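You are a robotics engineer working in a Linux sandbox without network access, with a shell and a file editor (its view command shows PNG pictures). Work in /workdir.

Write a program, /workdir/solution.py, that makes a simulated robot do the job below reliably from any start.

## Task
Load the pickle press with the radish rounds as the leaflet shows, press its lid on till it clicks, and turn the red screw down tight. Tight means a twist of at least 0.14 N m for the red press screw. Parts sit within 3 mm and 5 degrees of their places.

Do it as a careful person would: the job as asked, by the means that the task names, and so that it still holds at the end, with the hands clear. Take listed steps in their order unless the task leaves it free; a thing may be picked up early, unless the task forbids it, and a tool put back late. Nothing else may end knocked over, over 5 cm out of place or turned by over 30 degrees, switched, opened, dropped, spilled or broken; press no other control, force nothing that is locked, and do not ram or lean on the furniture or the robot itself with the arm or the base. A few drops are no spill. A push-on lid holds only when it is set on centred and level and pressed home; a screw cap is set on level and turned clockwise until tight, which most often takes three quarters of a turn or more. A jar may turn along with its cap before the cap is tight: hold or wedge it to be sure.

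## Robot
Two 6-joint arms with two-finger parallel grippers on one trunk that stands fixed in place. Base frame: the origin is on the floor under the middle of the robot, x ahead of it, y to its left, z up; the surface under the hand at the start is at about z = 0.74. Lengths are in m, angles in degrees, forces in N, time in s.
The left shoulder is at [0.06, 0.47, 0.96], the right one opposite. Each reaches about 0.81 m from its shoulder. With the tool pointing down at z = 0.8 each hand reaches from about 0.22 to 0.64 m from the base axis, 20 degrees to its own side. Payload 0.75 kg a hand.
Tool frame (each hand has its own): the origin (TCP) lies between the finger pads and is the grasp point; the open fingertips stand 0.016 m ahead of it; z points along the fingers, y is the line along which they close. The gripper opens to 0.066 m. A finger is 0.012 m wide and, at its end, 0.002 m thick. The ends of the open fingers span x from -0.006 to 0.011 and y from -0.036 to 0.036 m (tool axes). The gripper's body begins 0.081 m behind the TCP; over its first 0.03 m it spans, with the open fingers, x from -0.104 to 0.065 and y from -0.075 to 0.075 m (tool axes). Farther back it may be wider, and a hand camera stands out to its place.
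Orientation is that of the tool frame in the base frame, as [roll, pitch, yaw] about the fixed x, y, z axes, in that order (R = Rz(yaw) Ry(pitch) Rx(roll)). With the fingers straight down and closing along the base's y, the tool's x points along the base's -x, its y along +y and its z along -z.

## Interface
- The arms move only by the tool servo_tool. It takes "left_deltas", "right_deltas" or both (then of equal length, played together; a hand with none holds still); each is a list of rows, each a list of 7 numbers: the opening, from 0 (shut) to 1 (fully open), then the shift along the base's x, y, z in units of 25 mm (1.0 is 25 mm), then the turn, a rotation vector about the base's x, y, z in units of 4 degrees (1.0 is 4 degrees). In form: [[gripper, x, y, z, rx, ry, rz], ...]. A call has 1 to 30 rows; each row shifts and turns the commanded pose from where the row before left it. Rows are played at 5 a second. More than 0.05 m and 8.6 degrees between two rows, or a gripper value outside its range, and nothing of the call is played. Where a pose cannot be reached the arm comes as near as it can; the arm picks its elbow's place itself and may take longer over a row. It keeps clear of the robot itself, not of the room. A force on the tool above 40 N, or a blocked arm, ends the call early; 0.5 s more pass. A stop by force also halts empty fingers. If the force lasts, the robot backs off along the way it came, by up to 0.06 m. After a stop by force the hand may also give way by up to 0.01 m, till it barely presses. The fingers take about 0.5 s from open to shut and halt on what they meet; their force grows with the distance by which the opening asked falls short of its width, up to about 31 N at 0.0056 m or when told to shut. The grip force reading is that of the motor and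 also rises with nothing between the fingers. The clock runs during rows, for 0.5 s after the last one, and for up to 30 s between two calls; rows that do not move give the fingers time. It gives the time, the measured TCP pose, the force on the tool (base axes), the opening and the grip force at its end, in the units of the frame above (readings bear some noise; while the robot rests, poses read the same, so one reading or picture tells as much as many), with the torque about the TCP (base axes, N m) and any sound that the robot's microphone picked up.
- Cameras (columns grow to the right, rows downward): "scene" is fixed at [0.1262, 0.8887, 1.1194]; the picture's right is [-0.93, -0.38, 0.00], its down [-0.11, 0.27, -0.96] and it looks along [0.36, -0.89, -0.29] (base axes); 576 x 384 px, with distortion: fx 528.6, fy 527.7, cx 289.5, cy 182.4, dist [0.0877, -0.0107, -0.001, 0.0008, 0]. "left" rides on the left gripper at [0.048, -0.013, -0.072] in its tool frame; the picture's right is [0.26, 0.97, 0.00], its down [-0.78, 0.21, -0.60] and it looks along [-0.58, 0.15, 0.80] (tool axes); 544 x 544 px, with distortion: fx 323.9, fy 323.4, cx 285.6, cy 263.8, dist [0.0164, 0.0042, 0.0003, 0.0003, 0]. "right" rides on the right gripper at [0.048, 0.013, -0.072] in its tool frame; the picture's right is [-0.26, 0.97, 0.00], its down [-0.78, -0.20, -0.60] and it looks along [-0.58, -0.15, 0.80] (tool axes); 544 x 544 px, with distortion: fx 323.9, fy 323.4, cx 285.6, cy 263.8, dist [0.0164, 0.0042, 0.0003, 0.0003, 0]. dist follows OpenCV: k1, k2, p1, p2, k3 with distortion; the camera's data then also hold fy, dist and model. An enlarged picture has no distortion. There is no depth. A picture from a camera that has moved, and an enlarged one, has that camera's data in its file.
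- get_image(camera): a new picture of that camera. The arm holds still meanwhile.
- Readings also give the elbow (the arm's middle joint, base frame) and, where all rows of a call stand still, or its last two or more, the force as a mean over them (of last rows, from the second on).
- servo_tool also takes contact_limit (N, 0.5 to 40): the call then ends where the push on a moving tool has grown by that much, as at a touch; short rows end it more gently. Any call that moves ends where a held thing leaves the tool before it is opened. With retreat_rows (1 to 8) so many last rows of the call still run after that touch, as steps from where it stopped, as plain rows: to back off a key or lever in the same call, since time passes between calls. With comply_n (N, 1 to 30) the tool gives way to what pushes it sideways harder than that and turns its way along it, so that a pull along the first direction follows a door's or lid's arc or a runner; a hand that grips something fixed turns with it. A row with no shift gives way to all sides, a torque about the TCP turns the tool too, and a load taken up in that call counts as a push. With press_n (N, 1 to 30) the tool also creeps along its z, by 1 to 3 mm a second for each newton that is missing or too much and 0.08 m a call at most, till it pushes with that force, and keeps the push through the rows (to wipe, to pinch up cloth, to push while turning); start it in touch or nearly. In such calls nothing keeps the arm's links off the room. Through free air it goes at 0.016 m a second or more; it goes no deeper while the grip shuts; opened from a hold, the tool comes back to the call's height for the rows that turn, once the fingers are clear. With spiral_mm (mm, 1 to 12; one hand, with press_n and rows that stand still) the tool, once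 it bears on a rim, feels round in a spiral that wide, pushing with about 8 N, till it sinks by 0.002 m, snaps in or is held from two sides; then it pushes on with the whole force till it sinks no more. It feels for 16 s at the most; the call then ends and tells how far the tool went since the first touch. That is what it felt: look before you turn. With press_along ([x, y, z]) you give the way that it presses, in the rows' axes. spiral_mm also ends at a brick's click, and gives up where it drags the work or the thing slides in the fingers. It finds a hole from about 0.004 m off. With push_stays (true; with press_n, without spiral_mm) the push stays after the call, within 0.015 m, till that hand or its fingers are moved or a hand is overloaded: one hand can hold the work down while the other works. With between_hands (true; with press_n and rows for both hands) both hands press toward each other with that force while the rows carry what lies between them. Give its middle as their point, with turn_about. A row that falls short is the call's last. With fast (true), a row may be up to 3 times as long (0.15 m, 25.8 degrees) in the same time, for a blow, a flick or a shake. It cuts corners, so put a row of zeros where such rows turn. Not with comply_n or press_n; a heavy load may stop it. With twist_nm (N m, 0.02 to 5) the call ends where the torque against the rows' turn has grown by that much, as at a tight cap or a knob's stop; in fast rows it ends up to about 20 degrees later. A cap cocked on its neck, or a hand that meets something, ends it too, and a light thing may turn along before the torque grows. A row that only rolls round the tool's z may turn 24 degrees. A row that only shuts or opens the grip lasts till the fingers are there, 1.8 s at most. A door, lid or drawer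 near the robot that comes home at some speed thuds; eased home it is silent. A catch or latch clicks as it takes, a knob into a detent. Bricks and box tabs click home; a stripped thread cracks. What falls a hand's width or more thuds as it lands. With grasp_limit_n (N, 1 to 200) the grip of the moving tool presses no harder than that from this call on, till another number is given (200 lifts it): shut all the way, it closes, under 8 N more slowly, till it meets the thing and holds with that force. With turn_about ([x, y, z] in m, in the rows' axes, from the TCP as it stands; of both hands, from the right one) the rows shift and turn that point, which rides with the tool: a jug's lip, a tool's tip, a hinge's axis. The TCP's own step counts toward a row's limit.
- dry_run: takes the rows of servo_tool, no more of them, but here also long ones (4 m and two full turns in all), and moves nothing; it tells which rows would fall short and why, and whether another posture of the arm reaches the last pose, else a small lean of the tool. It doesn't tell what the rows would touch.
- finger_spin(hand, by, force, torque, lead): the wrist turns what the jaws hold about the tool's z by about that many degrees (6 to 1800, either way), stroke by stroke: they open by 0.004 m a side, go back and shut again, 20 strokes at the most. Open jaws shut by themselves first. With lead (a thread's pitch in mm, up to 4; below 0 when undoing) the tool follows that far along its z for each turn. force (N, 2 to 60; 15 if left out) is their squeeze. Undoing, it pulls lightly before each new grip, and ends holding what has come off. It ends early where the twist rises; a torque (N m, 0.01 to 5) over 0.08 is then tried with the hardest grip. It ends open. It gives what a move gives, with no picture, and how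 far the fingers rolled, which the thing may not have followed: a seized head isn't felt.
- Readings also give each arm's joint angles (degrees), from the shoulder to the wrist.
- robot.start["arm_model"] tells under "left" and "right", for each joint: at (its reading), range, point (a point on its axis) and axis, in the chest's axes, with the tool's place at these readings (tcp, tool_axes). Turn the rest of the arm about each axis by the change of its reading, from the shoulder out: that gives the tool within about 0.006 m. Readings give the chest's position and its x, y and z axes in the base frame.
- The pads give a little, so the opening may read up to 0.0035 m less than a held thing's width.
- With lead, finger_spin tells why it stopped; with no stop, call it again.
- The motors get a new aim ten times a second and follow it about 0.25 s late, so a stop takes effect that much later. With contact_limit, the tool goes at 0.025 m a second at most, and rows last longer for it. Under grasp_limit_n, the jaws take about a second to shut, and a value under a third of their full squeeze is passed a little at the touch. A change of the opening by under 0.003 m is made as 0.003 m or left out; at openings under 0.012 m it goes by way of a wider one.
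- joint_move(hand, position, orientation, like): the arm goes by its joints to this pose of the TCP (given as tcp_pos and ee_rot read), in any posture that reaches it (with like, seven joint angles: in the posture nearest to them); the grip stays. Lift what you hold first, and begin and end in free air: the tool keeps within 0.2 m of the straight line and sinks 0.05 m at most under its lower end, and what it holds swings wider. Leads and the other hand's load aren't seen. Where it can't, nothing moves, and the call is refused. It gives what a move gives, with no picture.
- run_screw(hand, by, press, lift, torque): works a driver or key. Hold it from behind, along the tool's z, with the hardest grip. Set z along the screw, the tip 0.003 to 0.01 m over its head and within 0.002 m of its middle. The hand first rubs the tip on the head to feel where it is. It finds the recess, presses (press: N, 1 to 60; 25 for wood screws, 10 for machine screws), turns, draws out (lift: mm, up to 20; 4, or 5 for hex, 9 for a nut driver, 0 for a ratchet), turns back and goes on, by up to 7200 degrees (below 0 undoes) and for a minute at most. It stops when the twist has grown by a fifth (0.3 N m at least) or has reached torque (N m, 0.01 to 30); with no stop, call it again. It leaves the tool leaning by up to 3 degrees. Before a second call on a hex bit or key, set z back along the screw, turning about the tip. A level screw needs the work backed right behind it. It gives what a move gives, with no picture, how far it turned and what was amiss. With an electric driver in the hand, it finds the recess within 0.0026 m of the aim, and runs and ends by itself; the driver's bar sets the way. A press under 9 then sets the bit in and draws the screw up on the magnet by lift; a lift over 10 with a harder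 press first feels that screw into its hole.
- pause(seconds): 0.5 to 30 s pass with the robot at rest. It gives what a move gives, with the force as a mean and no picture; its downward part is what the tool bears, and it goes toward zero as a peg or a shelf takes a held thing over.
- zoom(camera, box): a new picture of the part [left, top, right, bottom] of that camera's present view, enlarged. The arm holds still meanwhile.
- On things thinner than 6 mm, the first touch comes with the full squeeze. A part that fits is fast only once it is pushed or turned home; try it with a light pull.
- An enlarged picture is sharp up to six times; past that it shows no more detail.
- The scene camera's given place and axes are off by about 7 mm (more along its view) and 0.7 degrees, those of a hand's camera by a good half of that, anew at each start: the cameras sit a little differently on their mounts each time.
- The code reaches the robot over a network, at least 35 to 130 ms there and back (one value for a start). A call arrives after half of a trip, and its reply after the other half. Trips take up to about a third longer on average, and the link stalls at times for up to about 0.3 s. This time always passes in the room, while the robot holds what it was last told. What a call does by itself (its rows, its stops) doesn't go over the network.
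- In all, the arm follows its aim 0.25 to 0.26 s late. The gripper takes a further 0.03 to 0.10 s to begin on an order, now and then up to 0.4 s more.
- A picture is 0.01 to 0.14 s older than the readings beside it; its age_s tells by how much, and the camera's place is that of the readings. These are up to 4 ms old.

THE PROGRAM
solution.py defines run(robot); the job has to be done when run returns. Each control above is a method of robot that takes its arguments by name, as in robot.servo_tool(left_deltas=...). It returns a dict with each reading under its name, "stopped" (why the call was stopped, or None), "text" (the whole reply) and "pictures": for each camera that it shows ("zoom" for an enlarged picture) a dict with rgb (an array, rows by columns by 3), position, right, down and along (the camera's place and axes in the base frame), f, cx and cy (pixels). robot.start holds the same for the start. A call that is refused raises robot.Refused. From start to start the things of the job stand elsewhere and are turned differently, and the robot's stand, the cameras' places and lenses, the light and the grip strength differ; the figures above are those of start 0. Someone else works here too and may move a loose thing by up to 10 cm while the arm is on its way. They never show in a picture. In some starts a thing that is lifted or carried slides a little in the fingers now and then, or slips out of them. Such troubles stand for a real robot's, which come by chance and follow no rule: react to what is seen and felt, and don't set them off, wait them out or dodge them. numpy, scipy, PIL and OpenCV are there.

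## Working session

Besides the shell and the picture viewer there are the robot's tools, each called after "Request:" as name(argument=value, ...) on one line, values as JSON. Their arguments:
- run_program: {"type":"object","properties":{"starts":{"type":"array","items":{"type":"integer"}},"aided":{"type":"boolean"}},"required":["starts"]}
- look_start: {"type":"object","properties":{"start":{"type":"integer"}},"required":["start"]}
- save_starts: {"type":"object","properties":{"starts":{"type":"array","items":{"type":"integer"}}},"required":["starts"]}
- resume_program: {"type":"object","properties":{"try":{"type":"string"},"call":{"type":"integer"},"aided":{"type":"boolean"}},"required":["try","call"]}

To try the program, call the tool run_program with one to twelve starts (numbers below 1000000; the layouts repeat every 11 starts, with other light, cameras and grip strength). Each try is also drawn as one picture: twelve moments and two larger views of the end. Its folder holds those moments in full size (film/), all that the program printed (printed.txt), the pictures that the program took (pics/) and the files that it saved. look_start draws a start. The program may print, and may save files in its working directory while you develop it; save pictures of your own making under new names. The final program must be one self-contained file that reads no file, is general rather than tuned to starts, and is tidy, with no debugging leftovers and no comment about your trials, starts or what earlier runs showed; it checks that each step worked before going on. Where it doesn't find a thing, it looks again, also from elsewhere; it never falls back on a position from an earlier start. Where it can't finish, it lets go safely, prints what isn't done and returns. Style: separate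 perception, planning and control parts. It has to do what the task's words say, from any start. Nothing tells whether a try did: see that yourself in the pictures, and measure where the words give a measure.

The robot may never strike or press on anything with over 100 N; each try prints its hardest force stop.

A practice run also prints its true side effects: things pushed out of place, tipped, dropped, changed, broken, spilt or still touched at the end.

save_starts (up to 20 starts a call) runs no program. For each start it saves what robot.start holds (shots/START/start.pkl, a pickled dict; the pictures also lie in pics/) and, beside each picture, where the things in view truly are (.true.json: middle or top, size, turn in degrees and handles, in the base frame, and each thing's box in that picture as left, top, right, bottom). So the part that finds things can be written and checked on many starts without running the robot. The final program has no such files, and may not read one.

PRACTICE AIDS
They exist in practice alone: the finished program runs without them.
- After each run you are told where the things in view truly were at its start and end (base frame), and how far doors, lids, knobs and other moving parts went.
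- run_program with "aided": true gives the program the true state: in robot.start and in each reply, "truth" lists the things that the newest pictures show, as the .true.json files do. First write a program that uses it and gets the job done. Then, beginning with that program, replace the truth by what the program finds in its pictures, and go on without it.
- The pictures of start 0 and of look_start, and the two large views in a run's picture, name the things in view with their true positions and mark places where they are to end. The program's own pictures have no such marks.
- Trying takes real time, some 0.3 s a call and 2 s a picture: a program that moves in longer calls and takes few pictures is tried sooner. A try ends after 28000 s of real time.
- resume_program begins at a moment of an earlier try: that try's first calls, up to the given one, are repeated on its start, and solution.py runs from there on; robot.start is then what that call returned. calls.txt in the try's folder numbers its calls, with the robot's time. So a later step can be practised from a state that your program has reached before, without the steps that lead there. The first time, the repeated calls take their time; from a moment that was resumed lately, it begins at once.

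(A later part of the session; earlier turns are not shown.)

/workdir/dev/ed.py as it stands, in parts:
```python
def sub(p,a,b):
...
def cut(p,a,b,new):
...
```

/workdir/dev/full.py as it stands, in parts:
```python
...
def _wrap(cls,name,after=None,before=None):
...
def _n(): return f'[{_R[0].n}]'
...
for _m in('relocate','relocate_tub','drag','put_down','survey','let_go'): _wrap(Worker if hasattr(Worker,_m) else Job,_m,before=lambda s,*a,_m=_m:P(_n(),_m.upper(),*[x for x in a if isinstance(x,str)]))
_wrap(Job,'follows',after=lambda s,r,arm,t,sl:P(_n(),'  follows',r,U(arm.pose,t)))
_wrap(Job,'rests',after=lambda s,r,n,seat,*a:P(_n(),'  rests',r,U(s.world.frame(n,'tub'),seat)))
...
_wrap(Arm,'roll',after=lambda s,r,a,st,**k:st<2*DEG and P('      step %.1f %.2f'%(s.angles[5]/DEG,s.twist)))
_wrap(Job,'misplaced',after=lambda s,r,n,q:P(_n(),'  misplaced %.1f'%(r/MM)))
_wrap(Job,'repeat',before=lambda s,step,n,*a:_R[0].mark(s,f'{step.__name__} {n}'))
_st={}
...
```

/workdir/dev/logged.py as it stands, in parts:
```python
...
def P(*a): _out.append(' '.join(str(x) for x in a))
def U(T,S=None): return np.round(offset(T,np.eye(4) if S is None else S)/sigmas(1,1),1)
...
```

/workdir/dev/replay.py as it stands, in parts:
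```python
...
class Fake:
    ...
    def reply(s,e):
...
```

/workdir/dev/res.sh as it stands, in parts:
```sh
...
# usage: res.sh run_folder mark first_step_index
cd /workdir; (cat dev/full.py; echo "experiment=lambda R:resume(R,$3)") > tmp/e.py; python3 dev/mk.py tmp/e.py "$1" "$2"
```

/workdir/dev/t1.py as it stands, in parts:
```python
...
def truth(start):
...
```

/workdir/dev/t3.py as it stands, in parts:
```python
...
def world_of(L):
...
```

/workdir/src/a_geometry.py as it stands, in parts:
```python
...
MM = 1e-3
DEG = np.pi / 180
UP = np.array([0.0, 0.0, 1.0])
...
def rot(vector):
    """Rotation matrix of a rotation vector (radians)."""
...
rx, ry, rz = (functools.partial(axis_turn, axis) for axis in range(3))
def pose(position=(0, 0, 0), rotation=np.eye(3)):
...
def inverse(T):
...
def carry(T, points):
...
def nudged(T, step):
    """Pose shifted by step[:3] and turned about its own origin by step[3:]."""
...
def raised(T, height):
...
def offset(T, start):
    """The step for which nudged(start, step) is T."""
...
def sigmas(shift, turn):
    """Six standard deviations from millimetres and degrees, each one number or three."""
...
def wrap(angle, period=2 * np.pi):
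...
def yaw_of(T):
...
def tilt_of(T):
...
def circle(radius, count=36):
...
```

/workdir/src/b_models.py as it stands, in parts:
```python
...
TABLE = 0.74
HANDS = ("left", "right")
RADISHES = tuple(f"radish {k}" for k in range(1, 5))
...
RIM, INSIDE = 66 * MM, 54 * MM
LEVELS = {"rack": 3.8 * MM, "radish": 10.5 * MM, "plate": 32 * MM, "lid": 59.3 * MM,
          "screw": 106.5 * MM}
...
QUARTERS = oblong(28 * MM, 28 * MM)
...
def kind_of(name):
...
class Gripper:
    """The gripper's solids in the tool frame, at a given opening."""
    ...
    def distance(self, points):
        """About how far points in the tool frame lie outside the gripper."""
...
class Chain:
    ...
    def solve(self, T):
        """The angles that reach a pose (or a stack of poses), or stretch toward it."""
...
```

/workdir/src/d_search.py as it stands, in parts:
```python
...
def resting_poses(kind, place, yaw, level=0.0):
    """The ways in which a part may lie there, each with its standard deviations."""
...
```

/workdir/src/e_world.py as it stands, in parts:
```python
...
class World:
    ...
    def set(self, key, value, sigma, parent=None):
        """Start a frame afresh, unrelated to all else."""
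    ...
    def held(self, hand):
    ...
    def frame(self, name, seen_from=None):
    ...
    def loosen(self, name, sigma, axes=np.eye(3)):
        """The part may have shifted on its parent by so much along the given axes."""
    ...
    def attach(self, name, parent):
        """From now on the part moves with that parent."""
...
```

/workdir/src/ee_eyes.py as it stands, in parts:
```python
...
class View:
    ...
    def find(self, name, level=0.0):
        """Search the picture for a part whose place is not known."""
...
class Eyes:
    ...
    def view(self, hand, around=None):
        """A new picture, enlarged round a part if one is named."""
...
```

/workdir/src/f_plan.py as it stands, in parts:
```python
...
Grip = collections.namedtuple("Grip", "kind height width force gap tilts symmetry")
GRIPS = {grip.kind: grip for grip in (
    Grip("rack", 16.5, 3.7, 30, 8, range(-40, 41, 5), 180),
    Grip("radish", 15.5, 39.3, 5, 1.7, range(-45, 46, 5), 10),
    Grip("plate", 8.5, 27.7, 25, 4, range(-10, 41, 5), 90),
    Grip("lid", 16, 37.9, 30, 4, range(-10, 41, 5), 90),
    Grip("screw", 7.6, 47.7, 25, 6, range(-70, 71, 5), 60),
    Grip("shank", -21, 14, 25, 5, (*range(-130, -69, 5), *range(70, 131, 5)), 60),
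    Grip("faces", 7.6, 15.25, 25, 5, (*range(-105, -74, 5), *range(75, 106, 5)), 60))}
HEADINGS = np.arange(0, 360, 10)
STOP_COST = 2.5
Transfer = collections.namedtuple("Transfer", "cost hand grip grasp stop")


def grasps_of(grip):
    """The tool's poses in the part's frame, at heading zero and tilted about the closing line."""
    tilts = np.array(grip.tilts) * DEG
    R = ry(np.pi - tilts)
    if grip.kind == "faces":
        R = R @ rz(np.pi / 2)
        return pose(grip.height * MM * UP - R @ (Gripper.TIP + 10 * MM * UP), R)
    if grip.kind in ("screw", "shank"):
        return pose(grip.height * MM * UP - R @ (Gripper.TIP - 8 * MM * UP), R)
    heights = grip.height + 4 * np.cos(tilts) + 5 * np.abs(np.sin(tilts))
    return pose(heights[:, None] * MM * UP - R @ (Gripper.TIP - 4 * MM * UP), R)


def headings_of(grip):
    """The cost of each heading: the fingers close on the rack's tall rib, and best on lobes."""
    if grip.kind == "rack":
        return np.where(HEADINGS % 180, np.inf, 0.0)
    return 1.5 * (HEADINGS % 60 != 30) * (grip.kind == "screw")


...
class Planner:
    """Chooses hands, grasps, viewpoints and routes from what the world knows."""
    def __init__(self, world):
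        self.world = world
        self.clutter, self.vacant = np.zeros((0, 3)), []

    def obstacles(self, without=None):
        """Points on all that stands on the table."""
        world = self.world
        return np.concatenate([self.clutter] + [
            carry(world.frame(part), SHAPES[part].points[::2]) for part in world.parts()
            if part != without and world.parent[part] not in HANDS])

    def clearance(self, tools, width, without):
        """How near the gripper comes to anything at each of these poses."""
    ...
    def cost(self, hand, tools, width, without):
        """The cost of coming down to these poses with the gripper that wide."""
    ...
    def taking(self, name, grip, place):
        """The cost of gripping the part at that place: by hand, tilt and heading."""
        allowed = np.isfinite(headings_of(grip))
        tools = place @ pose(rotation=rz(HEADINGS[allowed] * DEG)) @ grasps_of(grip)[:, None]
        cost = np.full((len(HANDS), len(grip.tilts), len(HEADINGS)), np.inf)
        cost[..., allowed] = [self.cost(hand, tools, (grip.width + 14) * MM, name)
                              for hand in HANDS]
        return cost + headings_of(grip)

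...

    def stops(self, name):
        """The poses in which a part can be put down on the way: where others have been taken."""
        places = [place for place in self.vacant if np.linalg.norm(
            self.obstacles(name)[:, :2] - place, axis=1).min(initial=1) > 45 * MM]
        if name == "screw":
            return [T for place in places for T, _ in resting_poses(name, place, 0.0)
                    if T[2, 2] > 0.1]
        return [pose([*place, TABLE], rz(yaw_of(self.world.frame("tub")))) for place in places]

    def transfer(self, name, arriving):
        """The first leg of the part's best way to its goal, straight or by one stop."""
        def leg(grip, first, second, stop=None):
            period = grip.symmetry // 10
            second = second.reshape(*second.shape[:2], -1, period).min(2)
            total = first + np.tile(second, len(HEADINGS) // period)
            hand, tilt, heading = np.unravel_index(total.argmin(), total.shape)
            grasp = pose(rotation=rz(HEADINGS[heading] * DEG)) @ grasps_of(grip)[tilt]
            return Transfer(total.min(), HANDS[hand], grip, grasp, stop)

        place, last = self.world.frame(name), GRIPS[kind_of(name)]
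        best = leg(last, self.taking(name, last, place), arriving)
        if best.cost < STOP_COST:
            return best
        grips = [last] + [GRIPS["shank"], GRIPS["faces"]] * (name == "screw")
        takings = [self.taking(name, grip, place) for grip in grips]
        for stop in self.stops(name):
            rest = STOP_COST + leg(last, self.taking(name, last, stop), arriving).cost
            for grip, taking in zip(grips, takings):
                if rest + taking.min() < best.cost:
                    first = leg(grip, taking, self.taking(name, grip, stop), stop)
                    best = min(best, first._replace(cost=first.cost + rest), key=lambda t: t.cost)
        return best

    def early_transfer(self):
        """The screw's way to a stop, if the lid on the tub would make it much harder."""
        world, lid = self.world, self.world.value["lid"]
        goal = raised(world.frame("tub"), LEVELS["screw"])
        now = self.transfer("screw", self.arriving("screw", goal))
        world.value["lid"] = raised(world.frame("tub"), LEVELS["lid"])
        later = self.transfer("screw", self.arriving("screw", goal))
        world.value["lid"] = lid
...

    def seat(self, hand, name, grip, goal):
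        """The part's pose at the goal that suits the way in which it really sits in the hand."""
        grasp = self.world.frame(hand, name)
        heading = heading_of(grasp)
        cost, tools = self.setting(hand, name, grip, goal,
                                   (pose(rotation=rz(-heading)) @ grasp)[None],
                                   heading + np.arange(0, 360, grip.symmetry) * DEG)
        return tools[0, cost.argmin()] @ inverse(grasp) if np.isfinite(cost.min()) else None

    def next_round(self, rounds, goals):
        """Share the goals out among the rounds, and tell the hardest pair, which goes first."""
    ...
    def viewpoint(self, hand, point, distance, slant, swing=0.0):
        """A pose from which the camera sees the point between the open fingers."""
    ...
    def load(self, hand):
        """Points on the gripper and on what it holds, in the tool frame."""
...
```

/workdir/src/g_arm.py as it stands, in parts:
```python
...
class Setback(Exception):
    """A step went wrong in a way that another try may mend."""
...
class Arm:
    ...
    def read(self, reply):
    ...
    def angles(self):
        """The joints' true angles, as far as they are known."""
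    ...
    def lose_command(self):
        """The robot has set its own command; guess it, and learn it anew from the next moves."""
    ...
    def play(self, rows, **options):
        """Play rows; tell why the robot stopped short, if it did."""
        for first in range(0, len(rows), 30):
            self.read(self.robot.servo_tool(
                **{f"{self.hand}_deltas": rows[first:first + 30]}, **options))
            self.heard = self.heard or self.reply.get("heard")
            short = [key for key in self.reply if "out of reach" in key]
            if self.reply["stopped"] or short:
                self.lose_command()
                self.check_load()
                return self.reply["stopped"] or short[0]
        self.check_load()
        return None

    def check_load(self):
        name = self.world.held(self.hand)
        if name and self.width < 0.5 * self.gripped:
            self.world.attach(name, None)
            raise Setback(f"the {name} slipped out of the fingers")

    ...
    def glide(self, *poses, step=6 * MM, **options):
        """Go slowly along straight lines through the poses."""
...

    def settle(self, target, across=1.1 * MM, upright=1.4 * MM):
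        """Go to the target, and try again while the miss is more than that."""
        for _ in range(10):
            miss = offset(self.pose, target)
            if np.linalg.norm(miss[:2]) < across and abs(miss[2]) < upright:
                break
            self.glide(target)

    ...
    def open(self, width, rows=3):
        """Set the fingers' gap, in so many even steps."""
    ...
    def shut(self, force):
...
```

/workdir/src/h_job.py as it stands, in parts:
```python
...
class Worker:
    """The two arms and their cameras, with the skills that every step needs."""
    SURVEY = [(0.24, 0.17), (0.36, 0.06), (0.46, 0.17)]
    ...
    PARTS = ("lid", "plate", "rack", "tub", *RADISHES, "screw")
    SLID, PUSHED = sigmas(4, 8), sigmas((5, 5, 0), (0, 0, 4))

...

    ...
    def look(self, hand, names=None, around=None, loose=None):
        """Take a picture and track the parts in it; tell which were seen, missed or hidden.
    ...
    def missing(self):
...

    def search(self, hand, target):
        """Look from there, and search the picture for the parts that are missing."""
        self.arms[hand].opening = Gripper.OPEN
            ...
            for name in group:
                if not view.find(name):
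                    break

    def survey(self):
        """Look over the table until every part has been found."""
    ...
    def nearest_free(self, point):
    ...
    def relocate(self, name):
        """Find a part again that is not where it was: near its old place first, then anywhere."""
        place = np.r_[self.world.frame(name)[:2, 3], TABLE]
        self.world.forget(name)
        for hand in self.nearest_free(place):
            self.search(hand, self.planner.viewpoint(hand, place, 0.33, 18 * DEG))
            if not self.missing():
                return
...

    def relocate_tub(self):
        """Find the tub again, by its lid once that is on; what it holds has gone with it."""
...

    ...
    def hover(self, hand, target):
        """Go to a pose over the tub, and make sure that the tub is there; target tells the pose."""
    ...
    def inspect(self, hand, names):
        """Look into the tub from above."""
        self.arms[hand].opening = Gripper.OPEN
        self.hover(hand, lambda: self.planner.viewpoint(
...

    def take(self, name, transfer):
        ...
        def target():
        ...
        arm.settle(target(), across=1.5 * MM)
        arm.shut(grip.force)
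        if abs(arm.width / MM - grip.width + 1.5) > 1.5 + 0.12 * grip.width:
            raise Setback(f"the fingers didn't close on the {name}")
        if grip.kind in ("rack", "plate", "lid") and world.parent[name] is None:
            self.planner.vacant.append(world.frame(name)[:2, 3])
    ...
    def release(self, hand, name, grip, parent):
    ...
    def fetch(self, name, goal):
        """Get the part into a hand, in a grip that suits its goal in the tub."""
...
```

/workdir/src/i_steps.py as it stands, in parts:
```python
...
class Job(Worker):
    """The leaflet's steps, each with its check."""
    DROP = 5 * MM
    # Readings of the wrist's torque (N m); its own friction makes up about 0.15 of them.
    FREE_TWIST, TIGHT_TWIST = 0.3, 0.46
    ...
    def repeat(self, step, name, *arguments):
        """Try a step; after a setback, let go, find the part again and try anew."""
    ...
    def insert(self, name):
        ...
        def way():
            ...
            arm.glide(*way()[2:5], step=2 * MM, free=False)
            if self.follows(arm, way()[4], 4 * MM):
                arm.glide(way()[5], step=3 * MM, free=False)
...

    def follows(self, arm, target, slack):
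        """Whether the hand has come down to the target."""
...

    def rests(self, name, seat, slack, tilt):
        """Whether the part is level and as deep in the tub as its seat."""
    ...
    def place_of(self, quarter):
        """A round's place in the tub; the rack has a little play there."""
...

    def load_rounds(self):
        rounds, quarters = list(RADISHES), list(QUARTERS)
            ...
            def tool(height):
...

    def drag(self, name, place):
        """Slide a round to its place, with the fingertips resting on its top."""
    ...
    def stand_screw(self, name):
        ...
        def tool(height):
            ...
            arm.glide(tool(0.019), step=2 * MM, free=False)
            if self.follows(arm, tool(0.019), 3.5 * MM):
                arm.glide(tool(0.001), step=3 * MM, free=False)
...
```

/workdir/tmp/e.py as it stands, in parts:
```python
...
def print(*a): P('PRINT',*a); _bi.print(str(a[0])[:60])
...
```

```bash
cd /workdir && export OMP_NUM_THREADS=1 && python3 dev/t9.py; python3 - <<'E'
exec(open('/workdir/dev/t3.py').read().split("if __name__=='__main__':\n  for L")[0])
for L in range(11):
    print(L,' '.join(f"{t['name'].split()[-1][:6]}({t['centre'][0]:.2f},{t['centre'][1]:.2f})"+(f"y{t['yaw']:.0f}" if 'press screw' in t['name'] else '') for t in truth(L)))
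E
grep -h "not where it was" -A3 runs/030*/out.txt | grep -v sees | cut -c1-120 | head -20; ls runs | tail -22
```

```text
0: rack 0.0l0 | 2.9l15 | 7.9l30*radish | 3.2l20 | 6.2r25*radish | plate 0.0l0 | lid 0.0l0 | screw 5.2l95*faces left [ -45.   45.   60.    0.   76. -105.] 1.2s
1: rack 0.0r0 | 3.5l30 | 2.6r0 | 2.8r5 | 3.5r15 | plate 0.4r15 | lid 0.9l20 | screw 5.5r80*faces right [  48.   53.   43.    0.   83. -128.] 1.2s
2: rack 0.0r5 | 3.3l25 | 2.6r0 | 2.8r5 | 3.4r10 | plate 0.2r10 | lid 1.0l20 | screw 3.4r50 right [  47.   55.   40.    0.   85. -139.] 0.8s
3: rack 0.0l0 | 2.9l15 | 3.0r10 | 3.5r25 | 3.3l10 | plate 0.1l0 | lid 0.0l5 | screw 6.1l80*faces left [ -48.   54.   41.   -0.   85. -110.] 1.0s
4: rack 0.0r0 | 3.3l25 | 2.6r0 | 2.8r5 | 6.6r20*radish | plate 0.7r20 | lid 1.0l25 | screw 3.4r50 right [  47.   52.   45.    0.   83. -133.] 0.8s
5: rack 0.0r0 | 3.5r20 | 2.6r0 | 3.3r20 | 3.3r10 | plate 0.1r5 | lid 1.1l25 | screw infl70 right [  47.   52.   45.    0.   83. -133.] 0.9s
6: rack 0.0r0 | 3.5r20 | 2.6r0 | 7.5r35*radish | 3.5r15 | plate 0.4r15 | lid 0.8l20 | screw 4.6r80*faces right [  48.   51.   47.    0.   82. -131.] 1.2s
7: rack 0.0r0 | 2.7r5 | 2.8r0 | 3.5r25 | 2.7r0 | plate 0.1r5 | lid 1.7r30 | screw 5.1r50 right [  41.   51.   48.    0.   81. -103.] 0.8s
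8: rack 0.0l5 | 2.7l5 | 3.2r10 | 3.6l25 | 5.5r15*radish | plate 0.1l5 | lid 0.1l5 | screw 3.5l55 left [ -46.   56.   38.   -0.   86. -106.] 0.7s
9: rack 0.0l0 | 2.7l5 | 2.6l0 | 3.2l20 | 5.1l30 | plate 0.1l5 | lid 0.0l0 | screw 6.5l105*faces left [ -39.   37.   74.    0.   69. -159.] 1.2s
10: rack 0.0l0 | 2.7l5 | 2.7l0 | 3.8l25 | 5.8r20*radish | plate 0.0l5 | lid 0.0l0 | screw 5.0l95*faces left [ -44.   44.   60.    0.   76. -104.] 1.0s
0 tub(0.44,0.08) rack(0.31,0.10) plate(0.31,0.22) round(0.35,-0.07) round(0.58,0.02) round(0.41,-0.05) round(0.58,-0.05) lid(0.46,0.26) screw(0.60,0.24)y84 infuse(0.28,-0.13) ball(0.35,-0.13) dish(0.40,-0.03) cup(0.42,-0.13) saucer(0.52,-0.13) holder(0.56,0.17) napkin(0.37,-0.33)
1 tub(0.45,-0.04) rack(0.29,-0.04) plate(0.29,0.12) round(0.27,-0.18) round(0.38,-0.16) round(0.48,-0.18) round(0.56,-0.19) lid(0.45,0.11) screw(0.61,-0.10)y30 cup(0.42,-0.28) saucer(0.52,-0.28) ball(0.35,-0.28) infuse(0.28,-0.28) lid(0.62,-0.31) dish(0.41,-0.17) holder(0.56,0.02)
2 tub(0.45,-0.04) rack(0.29,-0.05) plate(0.30,0.09) round(0.29,-0.16) round(0.36,-0.18) round(0.43,-0.16) round(0.61,-0.18) lid(0.46,0.10) screw(0.61,-0.10)y-22 infuse(0.28,-0.28) cup(0.42,-0.28) ball(0.35,-0.28) dish(0.39,-0.16) saucer(0.52,-0.28) napkin(0.37,-0.48) lid(0.62,-0.31) tub(0.45,-0.05) holder(0.56,0.02)
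3 tub(0.45,0.04) rack(0.30,0.04) plate(0.30,0.20) round(0.27,-0.11) round(0.37,-0.08) round(0.53,-0.06) round(0.61,0.20) lid(0.45,0.19) screw(0.64,0.07)y-177 infuse(0.28,-0.18) ball(0.35,-0.18) cup(0.42,-0.18) dish(0.40,-0.08) saucer(0.52,-0.18) napkin(0.37,-0.38) holder(0.56,0.12) lid(0.62,-0.21)
4 tub(0.45,-0.06) rack(0.31,-0.05) plate(0.40,0.08) round(0.28,-0.16) round(0.35,-0.16) round(0.47,-0.19) round(0.61,-0.12) lid(0.59,0.12) screw(0.62,-0.21)y-108 cup(0.42,-0.28) ball(0.35,-0.28) saucer(0.52,-0.28) infuse(0.28,-0.28) dish(0.38,-0.16) napkin(0.37,-0.48) lid(0.62,-0.31)
5 tub(0.45,-0.06) rack(0.31,-0.06) plate(0.30,0.08) round(0.32,-0.18) round(0.38,-0.18) round(0.56,-0.09) round(0.58,-0.16) lid(0.44,0.09) screw(0.56,-0.03)y-121 cup(0.42,-0.28) ball(0.35,-0.28) infuse(0.28,-0.28) dish(0.38,-0.18) saucer(0.52,-0.28) holder(0.56,0.02) napkin(0.37,-0.48) lid(0.62,-0.31)
6 tub(0.44,-0.05) rack(0.29,-0.04) plate(0.31,0.11) round(0.30,-0.21) round(0.35,-0.15) round(0.61,-0.05) round(0.61,-0.17) lid(0.45,0.11) screw(0.42,-0.17)y-101 cup(0.42,-0.28) infuse(0.28,-0.28) ball(0.35,-0.28) dish(0.39,-0.18) saucer(0.52,-0.28) holder(0.56,0.02) napkin(0.37,-0.48) round(0.61,-0.06) lid(0.62,-0.31)
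7 tub(0.49,-0.10) rack(0.35,-0.10) plate(0.37,0.04) round(0.35,-0.22) round(0.42,-0.23) round(0.68,-0.22) round(0.56,-0.22) lid(0.50,0.05) screw(0.65,-0.14)y-4 infuse(0.33,-0.33) ball(0.40,-0.33) cup(0.47,-0.33) dish(0.46,-0.23) napkin(0.42,-0.53) saucer(0.57,-0.33) lid(0.67,-0.36) holder(0.61,-0.03)
8 tub(0.46,0.05) rack(0.29,0.04) plate(0.31,0.21) round(0.29,-0.07) round(0.46,-0.09) round(0.63,0.17) round(0.55,-0.09) lid(0.45,0.21) screw(0.63,0.08)y-145 infuse(0.28,-0.18) ball(0.35,-0.18) cup(0.42,-0.18) dish(0.42,-0.07) holder(0.56,0.12) saucer(0.52,-0.18) napkin(0.37,-0.38)
9 tub(0.45,0.15) rack(0.30,0.18) plate(0.29,0.32) round(0.31,0.05) round(0.38,-0.00) round(0.63,0.15) round(0.60,0.05) lid(0.45,0.30) screw(0.51,0.03)y161 infuse(0.28,-0.08) cup(0.42,-0.08) ball(0.35,-0.08) dish(0.40,0.03) saucer(0.52,-0.08) napkin(0.37,-0.28) holder(0.56,0.22)
10 tub(0.45,0.10) rack(0.30,0.10) plate(0.28,0.25) round(0.29,-0.06) round(0.36,-0.03) round(0.61,0.08) round(0.55,-0.04) lid(0.45,0.25) screw(0.59,0.27)y59 infuse(0.28,-0.13) holder(0.56,0.17) ball(0.35,-0.13) cup(0.42,-0.13) dish(0.40,-0.03) saucer(0.52,-0.13) napkin(0.37,-0.33)
PRINT the rack is not where it was; trying again
[19] LET_GO
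[21] RELOCATE rack
--
PRINT the screw or the lid is not where it was; trying again
[458] LET_GO
--
PRINT the screw is not where it was; trying again
[260] LET_GO
[262] RELOCATE screw
--
PRINT the rack is not where it was; trying again
[19] LET_GO
[21] RELOCATE rack
--
PRINT the screw is not where it was; trying again
[194] LET_GO
[196] RELOCATE screw
023_start0
024_start0
025_start0
026_start0
027_start0
027_start3
027_start5
027_start7
028_start5
029_start0
030_start110
030_start111
030_start112
030_start113
030_start114
030_start115
030_start116
030_start117
030_start118
030_start119
030_start120
031_start118
```

View /workdir/runs/030_start117/film.png

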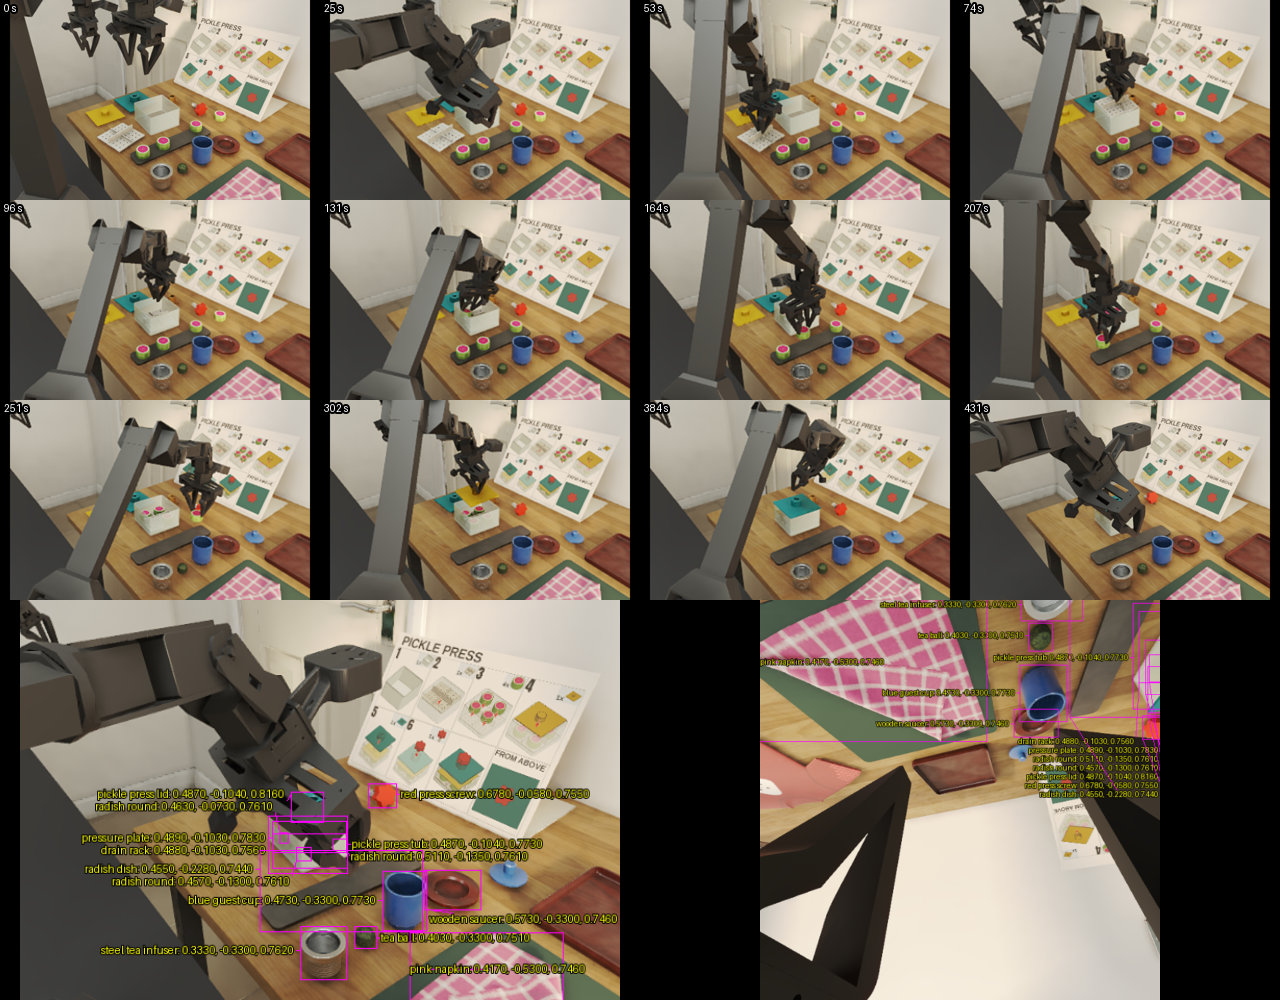

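```bash
cd /workdir && python3 - <<'E'
import json,glob
for f in sorted(glob.glob('shots/5/pics/*.true.json')+glob.glob('shots/7/pics/*.true.json')):
    d=json.load(open(f)); d=d if isinstance(d,list) else d.get('things',d)
    for t in d:
        if 'holder' in t['name'] or 'leaflet' in t['name']: print(f,t)
E
ls runs/030_start115/pics | head -12; python3 tmp/mont.py tmp/m.png 3 0.8 $(ls runs/030_start115/pics/*.png | grep -v "/000" | sed -n '4,5p;8p') 
```

```text
shots/5/pics/000_left.true.json {'name': 'screw holder', 'centre': [0.565, 0.02, 0.755], 'size': [0.052, 0.052, 0.03], 'yaw': -90.0, 'tilt': 0, 'foot_top_z': [0.74, 0.77], 'box': [166, 243, 210, 284]}
shots/5/pics/000_right.true.json {'name': 'screw holder', 'centre': [0.565, 0.02, 0.755], 'size': [0.052, 0.052, 0.03], 'yaw': -90.0, 'tilt': 0, 'foot_top_z': [0.74, 0.77], 'box': [536, 165, 574, 181]}
shots/5/pics/000_scene.true.json {'name': 'screw holder', 'centre': [0.565, 0.02, 0.755], 'size': [0.052, 0.052, 0.03], 'yaw': -90.0, 'tilt': 0, 'foot_top_z': [0.74, 0.77], 'box': [354, 214, 380, 237]}
000_left.json
000_left.png
000_right.json
000_right.png
000_scene.json
000_scene.png
004_left.json
004_left.png
005_right.json
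005_right.png
007_left.json
007_left.png
```

View /workdir/tmp/m.png

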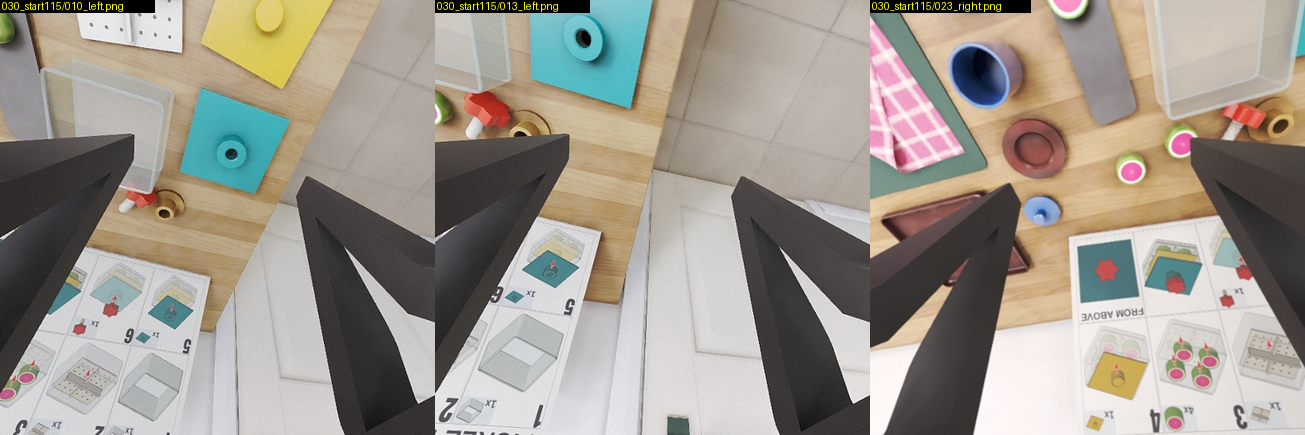

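```bash
cd /workdir && export OMP_NUM_THREADS=1 && cat dev/ed.py && cat > tmp/p1.py <<'E'
exec(open('/workdir/dev/ed.py').read())
f='src/f_plan.py'
sub(f,'''    Grip("rack", 16.5, 3.7, 30, 8, range(-40, 41, 5), 180),
    Grip("radish", 15.5, 39.3, 5, 1.7, range(-45, 46, 5), 10),
    Grip("plate", 8.5, 27.7, 25, 4, range(-10, 41, 5), 90),
    Grip("lid", 16, 37.9, 30, 4, range(-10, 41, 5), 90),
    Grip("screw", 7.6, 47.7, 25, 6, range(-70, 71, 5), 60),
''','''    Grip("rack", 15.8, 3.7, 30, 8, range(-40, 41, 5), 180),
    Grip("radish", 11, 39.3, 12, 1.7, range(-60, 61, 5), 10),
    Grip("plate", 8.5, 27.7, 25, 4, range(-10, 56, 5), 90),
    Grip("lid", 16, 37.9, 30, 4, range(-10, 56, 5), 90),
    Grip("screw", 7.6, 47.7, 25, 6, range(-70, 71, 5), 60),
    Grip("rim", 7.6, 47.7, 25, 6, (*range(-165, -74, 5), *range(75, 166, 5)), 60),
''')
sub(f,'if grip.kind in ("screw", "shank"):','if grip.kind in ("screw", "rim", "shank"):')
sub(f,'(grip.kind == "screw")\n','(grip.kind in ("screw", "rim"))\n')
cut(f,'    def stops(self, name):','    def seat(self, hand','''    def stops(self, name):
        """The poses in which a part can be put down on the way: where others have been taken."""
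        places = [place for place in self.vacant if np.linalg.norm(
            self.obstacles(name)[:, :2] - place, axis=1).min(initial=1) > 45 * MM]
        if name == "screw":
            return [T for place in places for T, _ in resting_poses(name, place, 0.0)]
        return [pose([*place, TABLE], rz(yaw_of(self.world.frame("tub")))) for place in places]

    def transfer(self, name, arriving, straight=True):
        """The first leg of the part's best way to its goal, straight or by a stop.

        A screw that lies awkwardly may be gripped askew to get it to the stop.
        """
        def leg(grip, first, second, stop=None):
            period = grip.symmetry // 10
            second = second.reshape(*second.shape[:2], -1, period).min(2)
            total = first + np.tile(second, len(HEADINGS) // period)
            hand, tilt, heading = np.unravel_index(total.argmin(), total.shape)
            grasp = pose(rotation=rz(HEADINGS[heading] * DEG)) @ grasps_of(grip)[tilt]
            return Transfer(total.min(), HANDS[hand], grip, grasp, stop)

        @functools.lru_cache(None)
        def at_stop(index, grip):
            return self.taking(name, grip, stops[index])

        place, last, stops = self.world.frame(name), GRIPS[kind_of(name)], self.stops(name)
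        best = leg(last, self.taking(name, last, place) + (0 if straight else np.inf), arriving)
        ways = [(last, 0)] + [(GRIPS[kind], skew) for kind, skew in SCREW_WAYS if name == "screw"]
        for grip, skew in ways:
            extra = STOP_COST + abs(skew) / 5
            if extra > best.cost:
                continue
            skewed = KNOB @ pose(rotation=rot(skew * DEG * place[2, :3])) @ inverse(KNOB)
            taking = self.taking(name, grip, place @ skewed)
            for index, stop in enumerate(stops if extra + taking.min() < best.cost else []):
                rest = extra + min(leg(last, at_stop(index, last), arriving).cost, 20)
                rest += 0.7 * (name == "screw" and stop[2, 2] < 0.1)
                if rest + taking.min() < best.cost:
                    first = leg(grip, taking, at_stop(index, grip), stop @ inverse(skewed))
                    if first.cost + rest < best.cost:
                        best = first._replace(cost=first.cost + rest, grasp=skewed @ first.grasp)
        return best

    def early_transfer(self):
        """The screw's way to a stop, if the lid on the tub would make its way much harder."""
        world, lid = self.world, self.world.value["lid"]
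        world.value["lid"] = raised(world.frame("tub"), LEVELS["lid"])
        arriving = self.arriving("screw", raised(world.frame("tub"), LEVELS["screw"]))
        later = self.transfer("screw", arriving)
        world.value["lid"] = lid
        now = self.transfer("screw", arriving, straight=False)
        return now if now.cost + 1.5 < later.cost else None

''')
sub(f,'STOP_COST = 2.5\n','''STOP_COST = 2.5
KNOB = pose(7.6 * MM * UP)
# Further grips that bring the screw to a stop, each with the degrees by which it is askew.
SCREW_WAYS = [("faces", 0), ("shank", 0), ("rim", 0), ("faces", 12), ("faces", -12),
              *itertools.product(("screw", "rim"), (12, -12, 24, -24))]
''')
E
python3 tmp/p1.py; cat > dev/t10.py <<'E'
# random moves of one part: planner feasibility and clearance to the true clutter
exec(open('/workdir/dev/t3.py').read().split("if __name__=='__main__':\n  for L")[0])
def clutter_of(L):
    out={}; ty=[t for t in truth(L) if 'tub' in t['name']][0]['centre']; sh=np.array([.05,-.05]) if L==7 else np.array([0,{0:.15,3:.1,8:.1,9:.2,10:.15}.get(L,0)])
    def cyl(c,r,h): return np.concatenate([np.c_[circle(q*MM,24)+c,np.full(24,TABLE+z*MM)] for z in np.linspace(h,2,5) for q in (r,r/2)])
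    for n,c,prof in [('holder',(.565,.02),[(26,5),(14,30)]),('cup',(.423,-.28),[(30,66)]),('infuser',(.283,-.28),[(26,44)]),('ball',(.353,-.28),[(11,22)]),('saucer',(.523,-.28),[(38,12)]),('cuplid',(.62,-.31),[(28,8),(7,30)])]:
        out[n]=(np.array(c)+sh,prof[0][0],np.concatenate([cyl(np.array(c)+sh,r,h) for r,h in prof]))
    return out
def staged(L,part):
    w=world_of(L); pl=Planner(w); tub=w.frame('tub')
    turn=yaw_of(w.frame('rack','tub')); goals={'rack':tub@pose(LEVELS['rack']*UP,rz(turn-wrap(turn,np.pi/2)))}
    goals.update({n:tub@pose([*q,LEVELS['radish']]) for n,q in zip(RADISHES,QUARTERS[[0,2,1,3]])}); goals.update({n:raised(tub,LEVELS[n]) for n in('plate','lid','screw')})
    for n,g in goals.items():
        if n==part: break
        if 'radish' in n and 'radish' in part: continue
        if 'radish' not in n: pl.vacant.append(w.frame(n)[:2,3])
        w.value[n]=g
    return w,pl,goals
def touch(w,cl,part,t):
    T=w.frame(part)@t.grasp; g=Gripper((t.grip.width+14)*MM)
    return min((g.distance(carry(inverse(T),p)).min()/MM,n) for n,(c,r,p) in cl.items())
if __name__=='__main__':
    part,N=sys.argv[1],int(sys.argv[2]); rng=np.random.default_rng(1); res=[]
    for L in range(11):
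        cl=clutter_of(L); line=f'{L}: '
        for k in range(N):
            p=part if part!='radish' else RADISHES[2+k%2]
            w,pl,goals=staged(L,p); T=w.frame(p); R={'screw':30,'radish':22}.get(part,70)
            while k>(part=='radish'):
                d=rng.uniform(.04,.1)*rz(rng.uniform(0,7))[:2,0]; c=carry(T,[0,0,-.012*(part=='screw')])[:2]+d
                if c[0]<(.69 if L!=7 else .73)-.03*(R>30) and all(np.linalg.norm(c-a)>(r+R)*MM for a,r,_ in cl.values()) and np.linalg.norm(pl.obstacles(p)[:,:2]-c,axis=1).min()>R*MM:
                    if part=='screw':
                        T=resting_poses('screw',c,0)[12*rng.integers(2)][0]; T=pose([*c,0],rz(rng.uniform(0,7)))@pose([*-c,0])@T; T[:2,3]+=c-carry(T,[0,0,-.012])[:2]
                    else: T=nudged(T,np.r_[d,0,0,0,rng.uniform(-.5,.5)])
                    w.value[p]=T; break
            t0=time.time(); t=pl.transfer(p,pl.arriving(p,raised(goals[p],.006*(part=='radish')))); gap,n=touch(w,cl,p,t)
            res.append((t.cost,gap,time.time()-t0))
            line+=f'{t.cost:.0f}'+(t.grip.kind[:2] if t.stop is not None else '')+(f'({T[0,3]:.2f},{T[1,3]:.2f})' if t.cost>15 else '')+(f'!{n}' if gap<1 and t.cost<99 else '')+' '
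        print(line,flush=True)
    res=np.array(res); print('inf',np.isinf(res[:,0]).mean(),'touch',((res[:,1]<1)&np.isfinite(res[:,0])).mean(),'time',res[:,2].mean(),res[:,2].max())
E
(timeout 560 python3 dev/t10.py screw 10 > tmp/o1.txt 2>&1 &) ; (timeout 280 python3 dev/t10.py radish 12;  timeout 200 python3 dev/t10.py lid 6 | tail -12) > tmp/o2.txt 2>&1; sleep 100; cat tmp/o1.txt tmp/o2.txt
```

```text
def sub(p,a,b):
    p='/workdir/'+p; s=open(p).read(); assert s.count(a)==1,(p,a[:60],s.count(a)); open(p,'w').write(s.replace(a,b))
def cut(p,a,b,new):
    p='/workdir/'+p; s=open(p).read(); i=s.index(a); j=s.index(b,i) if b else len(s); open(p,'w').write(s[:i]+new+s[j:])
0: 5fa 6fa 5fa 5fa 2 3 3 3 5ri 3 
1: 5fa 7fa 6sh 5fa 5fa 2 8fa 4 2 2 
2: 3 10fa 3!cuplid inf(0.62,-0.02) inf(0.65,-0.01) 5fa 8fa 2 4 5fa 
3: 6fa 7fa inf(0.68,0.02) 6fa 6fa 6fa inf(0.68,0.01) 9sh 6fa 6fa 
4: 3 5fa 4 2 6fa 2 5fa 3 2 5fa 
5: inf(0.55,-0.02) 5fa 6fa inf(0.64,-0.01) 5fa 9fa 2 6fa 10fa 11sh 
6: 5fa 2!cup 3!cup 2 5ri 5fa 3 4 2!cup 3 
7: 5 6fa 6fa 9fa 16sh(0.69,-0.10) 5fa 7fa 4 8fa!saucer 5fa 
8: 4 8fa 9fa 8fa 6fa 9fa 6fa 5fa 6fa 10fa 
9: 6fa 5fa 8sc 6fa 5fa 6fa 5fa 5fa 5fa 5!cup 
10: 5fa 5fa 4 5fa 5fa 2 5fa 4 3 5 
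inf 0.05454545454545454 touch 0.05454545454545454 time 0.7910255475477739 1.569526195526123
0: 4 7ra 4 7 4 7ra 4 6ra 4 inf(0.67,-0.02) 5 8ra 
1: 4 4 4 4 4!cup 5 4 4 4!cup 5 4 4 
2: 4 4 4 7ra 4 9ra 4 8ra 4 4 4 5 
3: 4 4 4 4 4 4 4 3 4 5 4!cup 4 
4: 4 7ra 4!cup 9ra 4!cup 9ra 4!cup 8ra 4 inf(0.65,-0.05) 4 4 
5: 4 4 5 7ra 4 7ra inf(0.61,-0.05) 8ra 9ra 8ra 8 9ra 
6: 8ra 4 4 4 4 4 4 7ra inf(0.67,-0.03) 7ra 4 5 
7: 4 3 inf(0.73,-0.15) 5 4 3!cup 4 3!cup 4 4 4 4 
8: 4 6ra 4 6ra 4 7ra 4 6ra 4 7ra 4 8ra 
9: 4 9ra 4 8ra 4 7 4 6 9ra 9ra 4 4 
10: 4 7ra 11ra 7ra inf(0.68,0.03) inf(0.64,-0.03) 8 5 inf(0.65,0.04) 5 inf(0.68,0.07) 7ra 
inf 0.06818181818181818 touch 0.06060606060606061 time 0.09117085283452814 0.12376880645751953
0: 0 0 0 0 0 0 
1: 1 1 1 1 1 1 
2: 1 1 1 1 1 1 
3: 0 0 0 0 0 0 
4: 1 1 1 1 1 1 
5: 1 1 1 1 1 1 
6: 1 1 1 1 1 1 
7: 2 1 1 3li 2 2 
8: 0 0 0 0 0 0 
9: 0 0 0 0 0 0 
10: 0 0 0 0 0 0 
inf 0.0 touch 0.0 time 0.04285291469458378 0.07112693786621094
```

```bash
cd /workdir && export OMP_NUM_THREADS=1 && cat > tmp/t.py <<'E'
exec(open('/workdir/dev/t10.py').read().split("if __name__=='__main__':\n    part")[0])
for h,drop in[(15.5,5),(11,5),(11,7),(12,6)]:
  GRIPS['radish']=GRIPS['radish']._replace(height=h); out=[]
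  for L in range(11):
    w,pl,goals=staged(L,'radish 1'); rounds=list(RADISHES); qs=list(QUARTERS); tub=w.frame('tub')
    while rounds:
        G=[tub@pose([*q,LEVELS['radish']+drop*MM]) for q in qs]
        i,j=pl.next_round(rounds,G); n=rounds.pop(i); qs.pop(j); g=G[j]
        for _ in range(2):
            t=pl.transfer(n,pl.arriving(n,g))
            if t.stop is None: break
            w.value[n]=t.stop
        w.angles[t.hand]=w.chains[t.hand].solve(w.frame(n)@t.grasp); w.attach(n,t.hand)
        s=pl.seat(t.hand,n,t.grip,g); tool=s@w.frame(t.hand,n)
        out.append([t.cost,_,tilt_of(s)/DEG,pl.clearance(tool[None],(39.3+3.4)*MM,n)[0]/MM,np.arccos(-t.grasp[2,2])/DEG])
        w.set(n,raised(g,-drop*MM),sigmas(1,1))
  out=np.array(out); print(h,drop,'mean',out.mean(0),'min',out.min(0),'max',out.max(0))
E
python3 tmp/t.py
```

```text
15.5 5 mean [ 3.22  0.02 18.18  6.58 11.93] min [ 2.63  0.   13.    2.5   0.  ] max [ 7.69  1.   22.    8.19 35.  ]
11 5 mean [ 4.06  0.11 18.93  5.4  10.57] min [ 3.48  0.   16.    4.34  0.  ] max [ 5.13  1.   22.    7.47 30.  ]
11 7 mean [ 4.03  0.07 18.8   5.48 11.82] min [ 3.48  0.   13.    3.27  0.  ] max [ 7.39  1.   22.    6.75 30.  ]
12 6 mean [ 3.75  0.09 18.52  5.74 11.82] min [ 3.32  0.   13.    3.24  0.  ] max [ 7.43  1.   22.    7.07 30.  ]
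```

```bash
cd /workdir && export OMP_NUM_THREADS=1 && grep -h -A40 "TAKE rack" runs/030*/out.txt | grep "took 0.00" | cut -c1-70 | head -12; cat > tmp/p2.py <<'E'
exec(open('/workdir/dev/ed.py').read())
f='src/g_arm.py'
sub(f,'''            short = [key for key in self.reply if "out of reach" in key]
            if self.reply["stopped"] or short:
                self.lose_command()
                self.check_load()
                return self.reply["stopped"] or short[0]
''','''            stopped = self.reply["stopped"] or next(
                (remark for remark in self.reply if "out of reach" in remark), None)
            if stopped:
                if self.world.held(self.hand):
                    self.read(self.robot.pause(seconds=1.5))
                self.lose_command()
                self.check_load()
                return stopped
''')
sub(f,'self.width < 0.5 * self.gripped','self.width < 0.65 * self.gripped')
f='src/f_plan.py'
sub(f,'''        self.clutter, self.vacant = np.zeros((0, 3)), []
''','''        self.vacant, self.blocked = [], []
''')
sub(f,'''np.concatenate([self.clutter] + [
            carry(''','''np.concatenate([
            carry(''')
sub(f,'''        cost[..., allowed] = [self.cost(hand, tools, (grip.width + 14) * MM, name)
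                              for hand in HANDS]
''','''        tried = sum((np.abs(tools - T)[..., :3, 3].max(-1) < 20 * MM)
                    & (np.abs(tools - T).max((-2, -1)) < 0.5) for T in self.blocked)
        cost[..., allowed] = [self.cost(hand, tools, (grip.width + 14) * MM, name) + 6 * tried
                              for hand in HANDS]
''')
sub(f,'''        """The cost of gripping the part at that place: by hand, tilt and heading."""
''','''        """The cost of gripping the part at that place: by hand, tilt and heading.

        Grips like those that something has blocked before cost more.
        """
''')
f='src/h_job.py'
sub(f,'''        arm.shut(grip.force)
        if abs(arm.width / MM - grip.width + 1.5) > 1.5 + 0.12 * grip.width:
            raise Setback(f"the fingers didn't close on the {name}")
''','''        if arm.reached(target(), 4 * MM):
            arm.shut(grip.force)
        if arm.opening or abs(arm.width / MM - grip.width + 1.5) > 1.5 + 0.15 * grip.width:
            self.planner.blocked.append(target())
            raise Setback(f"the fingers couldn't close on the {name}")
''')
sub(f,'''                if not view.find(name):
                    break
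''','''                if not any(view.find(name, level) for level in levels):
                    break
''')
sub(f,'''    def search(self, hand, target):
''','''    def search(self, hand, target, levels=(0.0,)):
''')
sub(f,'''        """Find a part again that is not where it was: near its old place first, then anywhere."""
''','''        """Find a part again: near its old place first, then anywhere, also on top of others."""
''')
cut(f,'''        for hand in self.nearest_free(place):
            self.search(hand, self.planner.viewpoint''','''    def relocate_tub''','''        for distance, hand in itertools.product((0.33, 0.25), self.nearest_free(place)):
            self.search(hand, self.planner.viewpoint(hand, place, distance, 18 * DEG), self.HEAPED)
            if not self.missing():
                return
            place = self.world.frame("tub")[:3, 3] if hand == self.nearest_free(place)[-1] else place
        self.survey()

''')
sub(f,'''    SLID, PUSHED''','''    HEAPED = np.array([0, 12, 26]) * MM
    SLID, PUSHED''')
f='src/g_arm.py'
sub(f,'''    def settle(self''','''    def reached(self, target, slack):
        """Whether the hand has come down to the target."""
        return offset(self.pose, target)[2] < slack

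    def settle(self''')
f='src/i_steps.py'
cut(f,'    def follows(','    def rests','')
sub(f,'self.follows(arm, way()[4], 4 * MM)','arm.reached(way()[4], 4 * MM)')
sub(f,'self.follows(arm, tool(0.019), 3.5 * MM)','arm.reached(tool(0.019), 3.5 * MM)')
cut(f,'    def load_rounds(','    def drag(','''    def free_quarters(self, name=None):
        """The quarters that hold no round, or only the named one."""
        taken = [self.world.frame(part, "tub")[:2, 3] for part in RADISHES
                 if part != name and self.world.parent[part] == "tub"]
        return [q for q in QUARTERS if all(np.linalg.norm(q - t) > 20 * MM for t in taken)]

    def load_rounds(self):
        world, rounds = self.world, list(RADISHES)
        while rounds:
            quarters = self.free_quarters()
            index, quarter = self.planner.next_round(rounds, [
                world.frame("tub") @ raised(self.place_of(q), self.DROP) for q in quarters])
            self.repeat(self.lay_round, rounds.pop(index), quarters[quarter])
        for name in RADISHES:
            world.loosen(name, sigmas((1, 1, 0), 0))
        for name, seen in self.inspect(None, RADISHES).items():
            if not (seen and self.in_place(name)):
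                self.repeat(self.lay_round, name, self.quarter_of(name))

    def lay_round(self, name, quarter):
        """Bring a round to the quarter, unless it is down in the tub, and straighten it there."""
        world = self.world
        if world.parent[name] is None and self.fallen_in(name):
            world.attach(name, "tub")
        elif world.parent[name] is None:
            self.bring_round(name, raised(self.place_of(quarter), self.DROP))
            world.set(name, self.place_of(quarter), self.LANDED, "tub")
        for _ in range(6):
            if not self.inspect(None, [name])[name]:
                world.attach(name, None)
                raise Setback(f"the {name} doesn't lie flat in its quarter")
            if self.in_place(name):
                return
            place = self.place_of(self.quarter_of(name))
            flat = self.rests(name, place, 3 * MM, 6 * DEG)
            self.drag(name, place)
            if not flat:
                world.set(name, place, self.LANDED, "tub")
        raise Setback(f"the {name} is still off its place")

    def bring_round(self, name, goal):
        world, transfer = self.world, self.fetch(name, goal)
        hand, arm = transfer.hand, self.arms[transfer.hand]

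        def tool(height):
            return raised(world.frame("tub") @ seat @ world.frame(hand, name), height)

        seat = self.seat(name, transfer, goal)
        self.hover(hand, lambda: tool(0.07))
        seat = self.seat(name, transfer, goal)
        arm.glide(tool(0.05), tool(0.022))
        self.look(hand)
        arm.glide(tool(0.012), tool(0.0), step=3 * MM)
        world.loosen(name, sigmas(0.7, 2))
        self.look(hand)
        arm.settle(tool(0.0), across=0.8 * MM)
        self.release(hand, name, transfer.grip, "tub")

    def fallen_in(self, name):
        """Whether a round lies in the tub, where the fingers can't get round it."""
        inside = np.abs(self.world.frame(name, "tub")[:2, 3]).max() < INSIDE
        return inside and (self.world.frame(name, "tub")[2, 3] < 25 * MM or self.planner.taking(
            name, GRIPS["radish"], self.world.frame(name)).min() > 8)

    def quarter_of(self, name):
        """The free quarter that a round in the tub lies in, or leans into."""
        T = self.world.frame(name, "tub")
        toward = T[:2, 3] + 30 * MM * T[:2, 2]
        return min(self.free_quarters(name), key=lambda quarter: np.linalg.norm(quarter - toward))

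    def in_place(self, name):
        """Whether a round lies flat at its place, measured from the tub and from the rack."""
        quarter = self.quarter_of(name)
        miss = self.world.frame(name, "tub")[:2, 3] - quarter
        miss = np.linalg.norm([miss, miss - self.world.value["rack"][:2, 3]], axis=1).max()
        return miss < 2.4 * MM and self.rests(name, self.place_of(quarter), 3 * MM, 6 * DEG)

''')
sub(f,'''    DROP = 5 * MM
''','''    DROP, LANDED = 5 * MM, sigmas((2.5, 2.5, 0.5), (1, 1, 0.1))
''')
f='src/h_job.py'
sub(f,'''        """Look into the tub from above."""
''','''        """Look into the tub from above, with the nearer hand if none is named."""
        hand = hand or self.nearest_free(self.world.frame("tub")[:3, 3])[0]
''')
f='dev/full.py'
sub(f,"_wrap(Job,'follows',after=lambda s,r,arm,t,sl:P(_n(),'  follows',r,U(arm.pose,t)))","_wrap(Arm,'reached',after=lambda arm,r,t,sl:P(_n(),'  follows',r,U(arm.pose,t)))")
sub(f,"_wrap(Job,'misplaced',after=lambda s,r,n,q:P(_n(),'  misplaced %.1f'%(r/MM)))\n","")
E
python3 tmp/p2.py; sed -n '/def relocate(/,/def relocate_tub/p' src/h_job.py
```

```text
[31]   took 0.0029 [-0.5  0.1  0.4 -0.1  0.3 -0.1]
[30]   took 0.003 [ 0.1  0.1  0.2  0.1 -0.2  0.2]
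[31]   took 0.0031 [-0.6  0.7  1.  -0.   0.1 -0.2]
[26]   took 0.0032 [ 1.   0.1  1.2  0.  -0.  -0. ]
[32]   took 0.0031 [0.8 0.  1.1 0.2 0.2 0.2]
[25]   took 0.003 [ 0.4  0.1  4.6 -0.  -0.1  0.2]
[25]   took 0.003 [ 0.5 -0.   6.3  0.   0.1  0.2]
[25]   took 0.003 [ 0.2  0.1 -0.2  0.1 -0.2  0.2]
[26]   took 0.003 [ 0.   0.1 -0.9 -0.1 -0.1 -0.2]
    def relocate(self, name):
        """Find a part again: near its old place first, then anywhere, also on top of others."""
        place = np.r_[self.world.frame(name)[:2, 3], TABLE]
        self.world.forget(name)
        for distance, hand in itertools.product((0.33, 0.25), self.nearest_free(place)):
            self.search(hand, self.planner.viewpoint(hand, place, distance, 18 * DEG), self.HEAPED)
            if not self.missing():
                return
            place = self.world.frame("tub")[:3, 3] if hand == self.nearest_free(place)[-1] else place
        self.survey()

    def relocate_tub(self):
```

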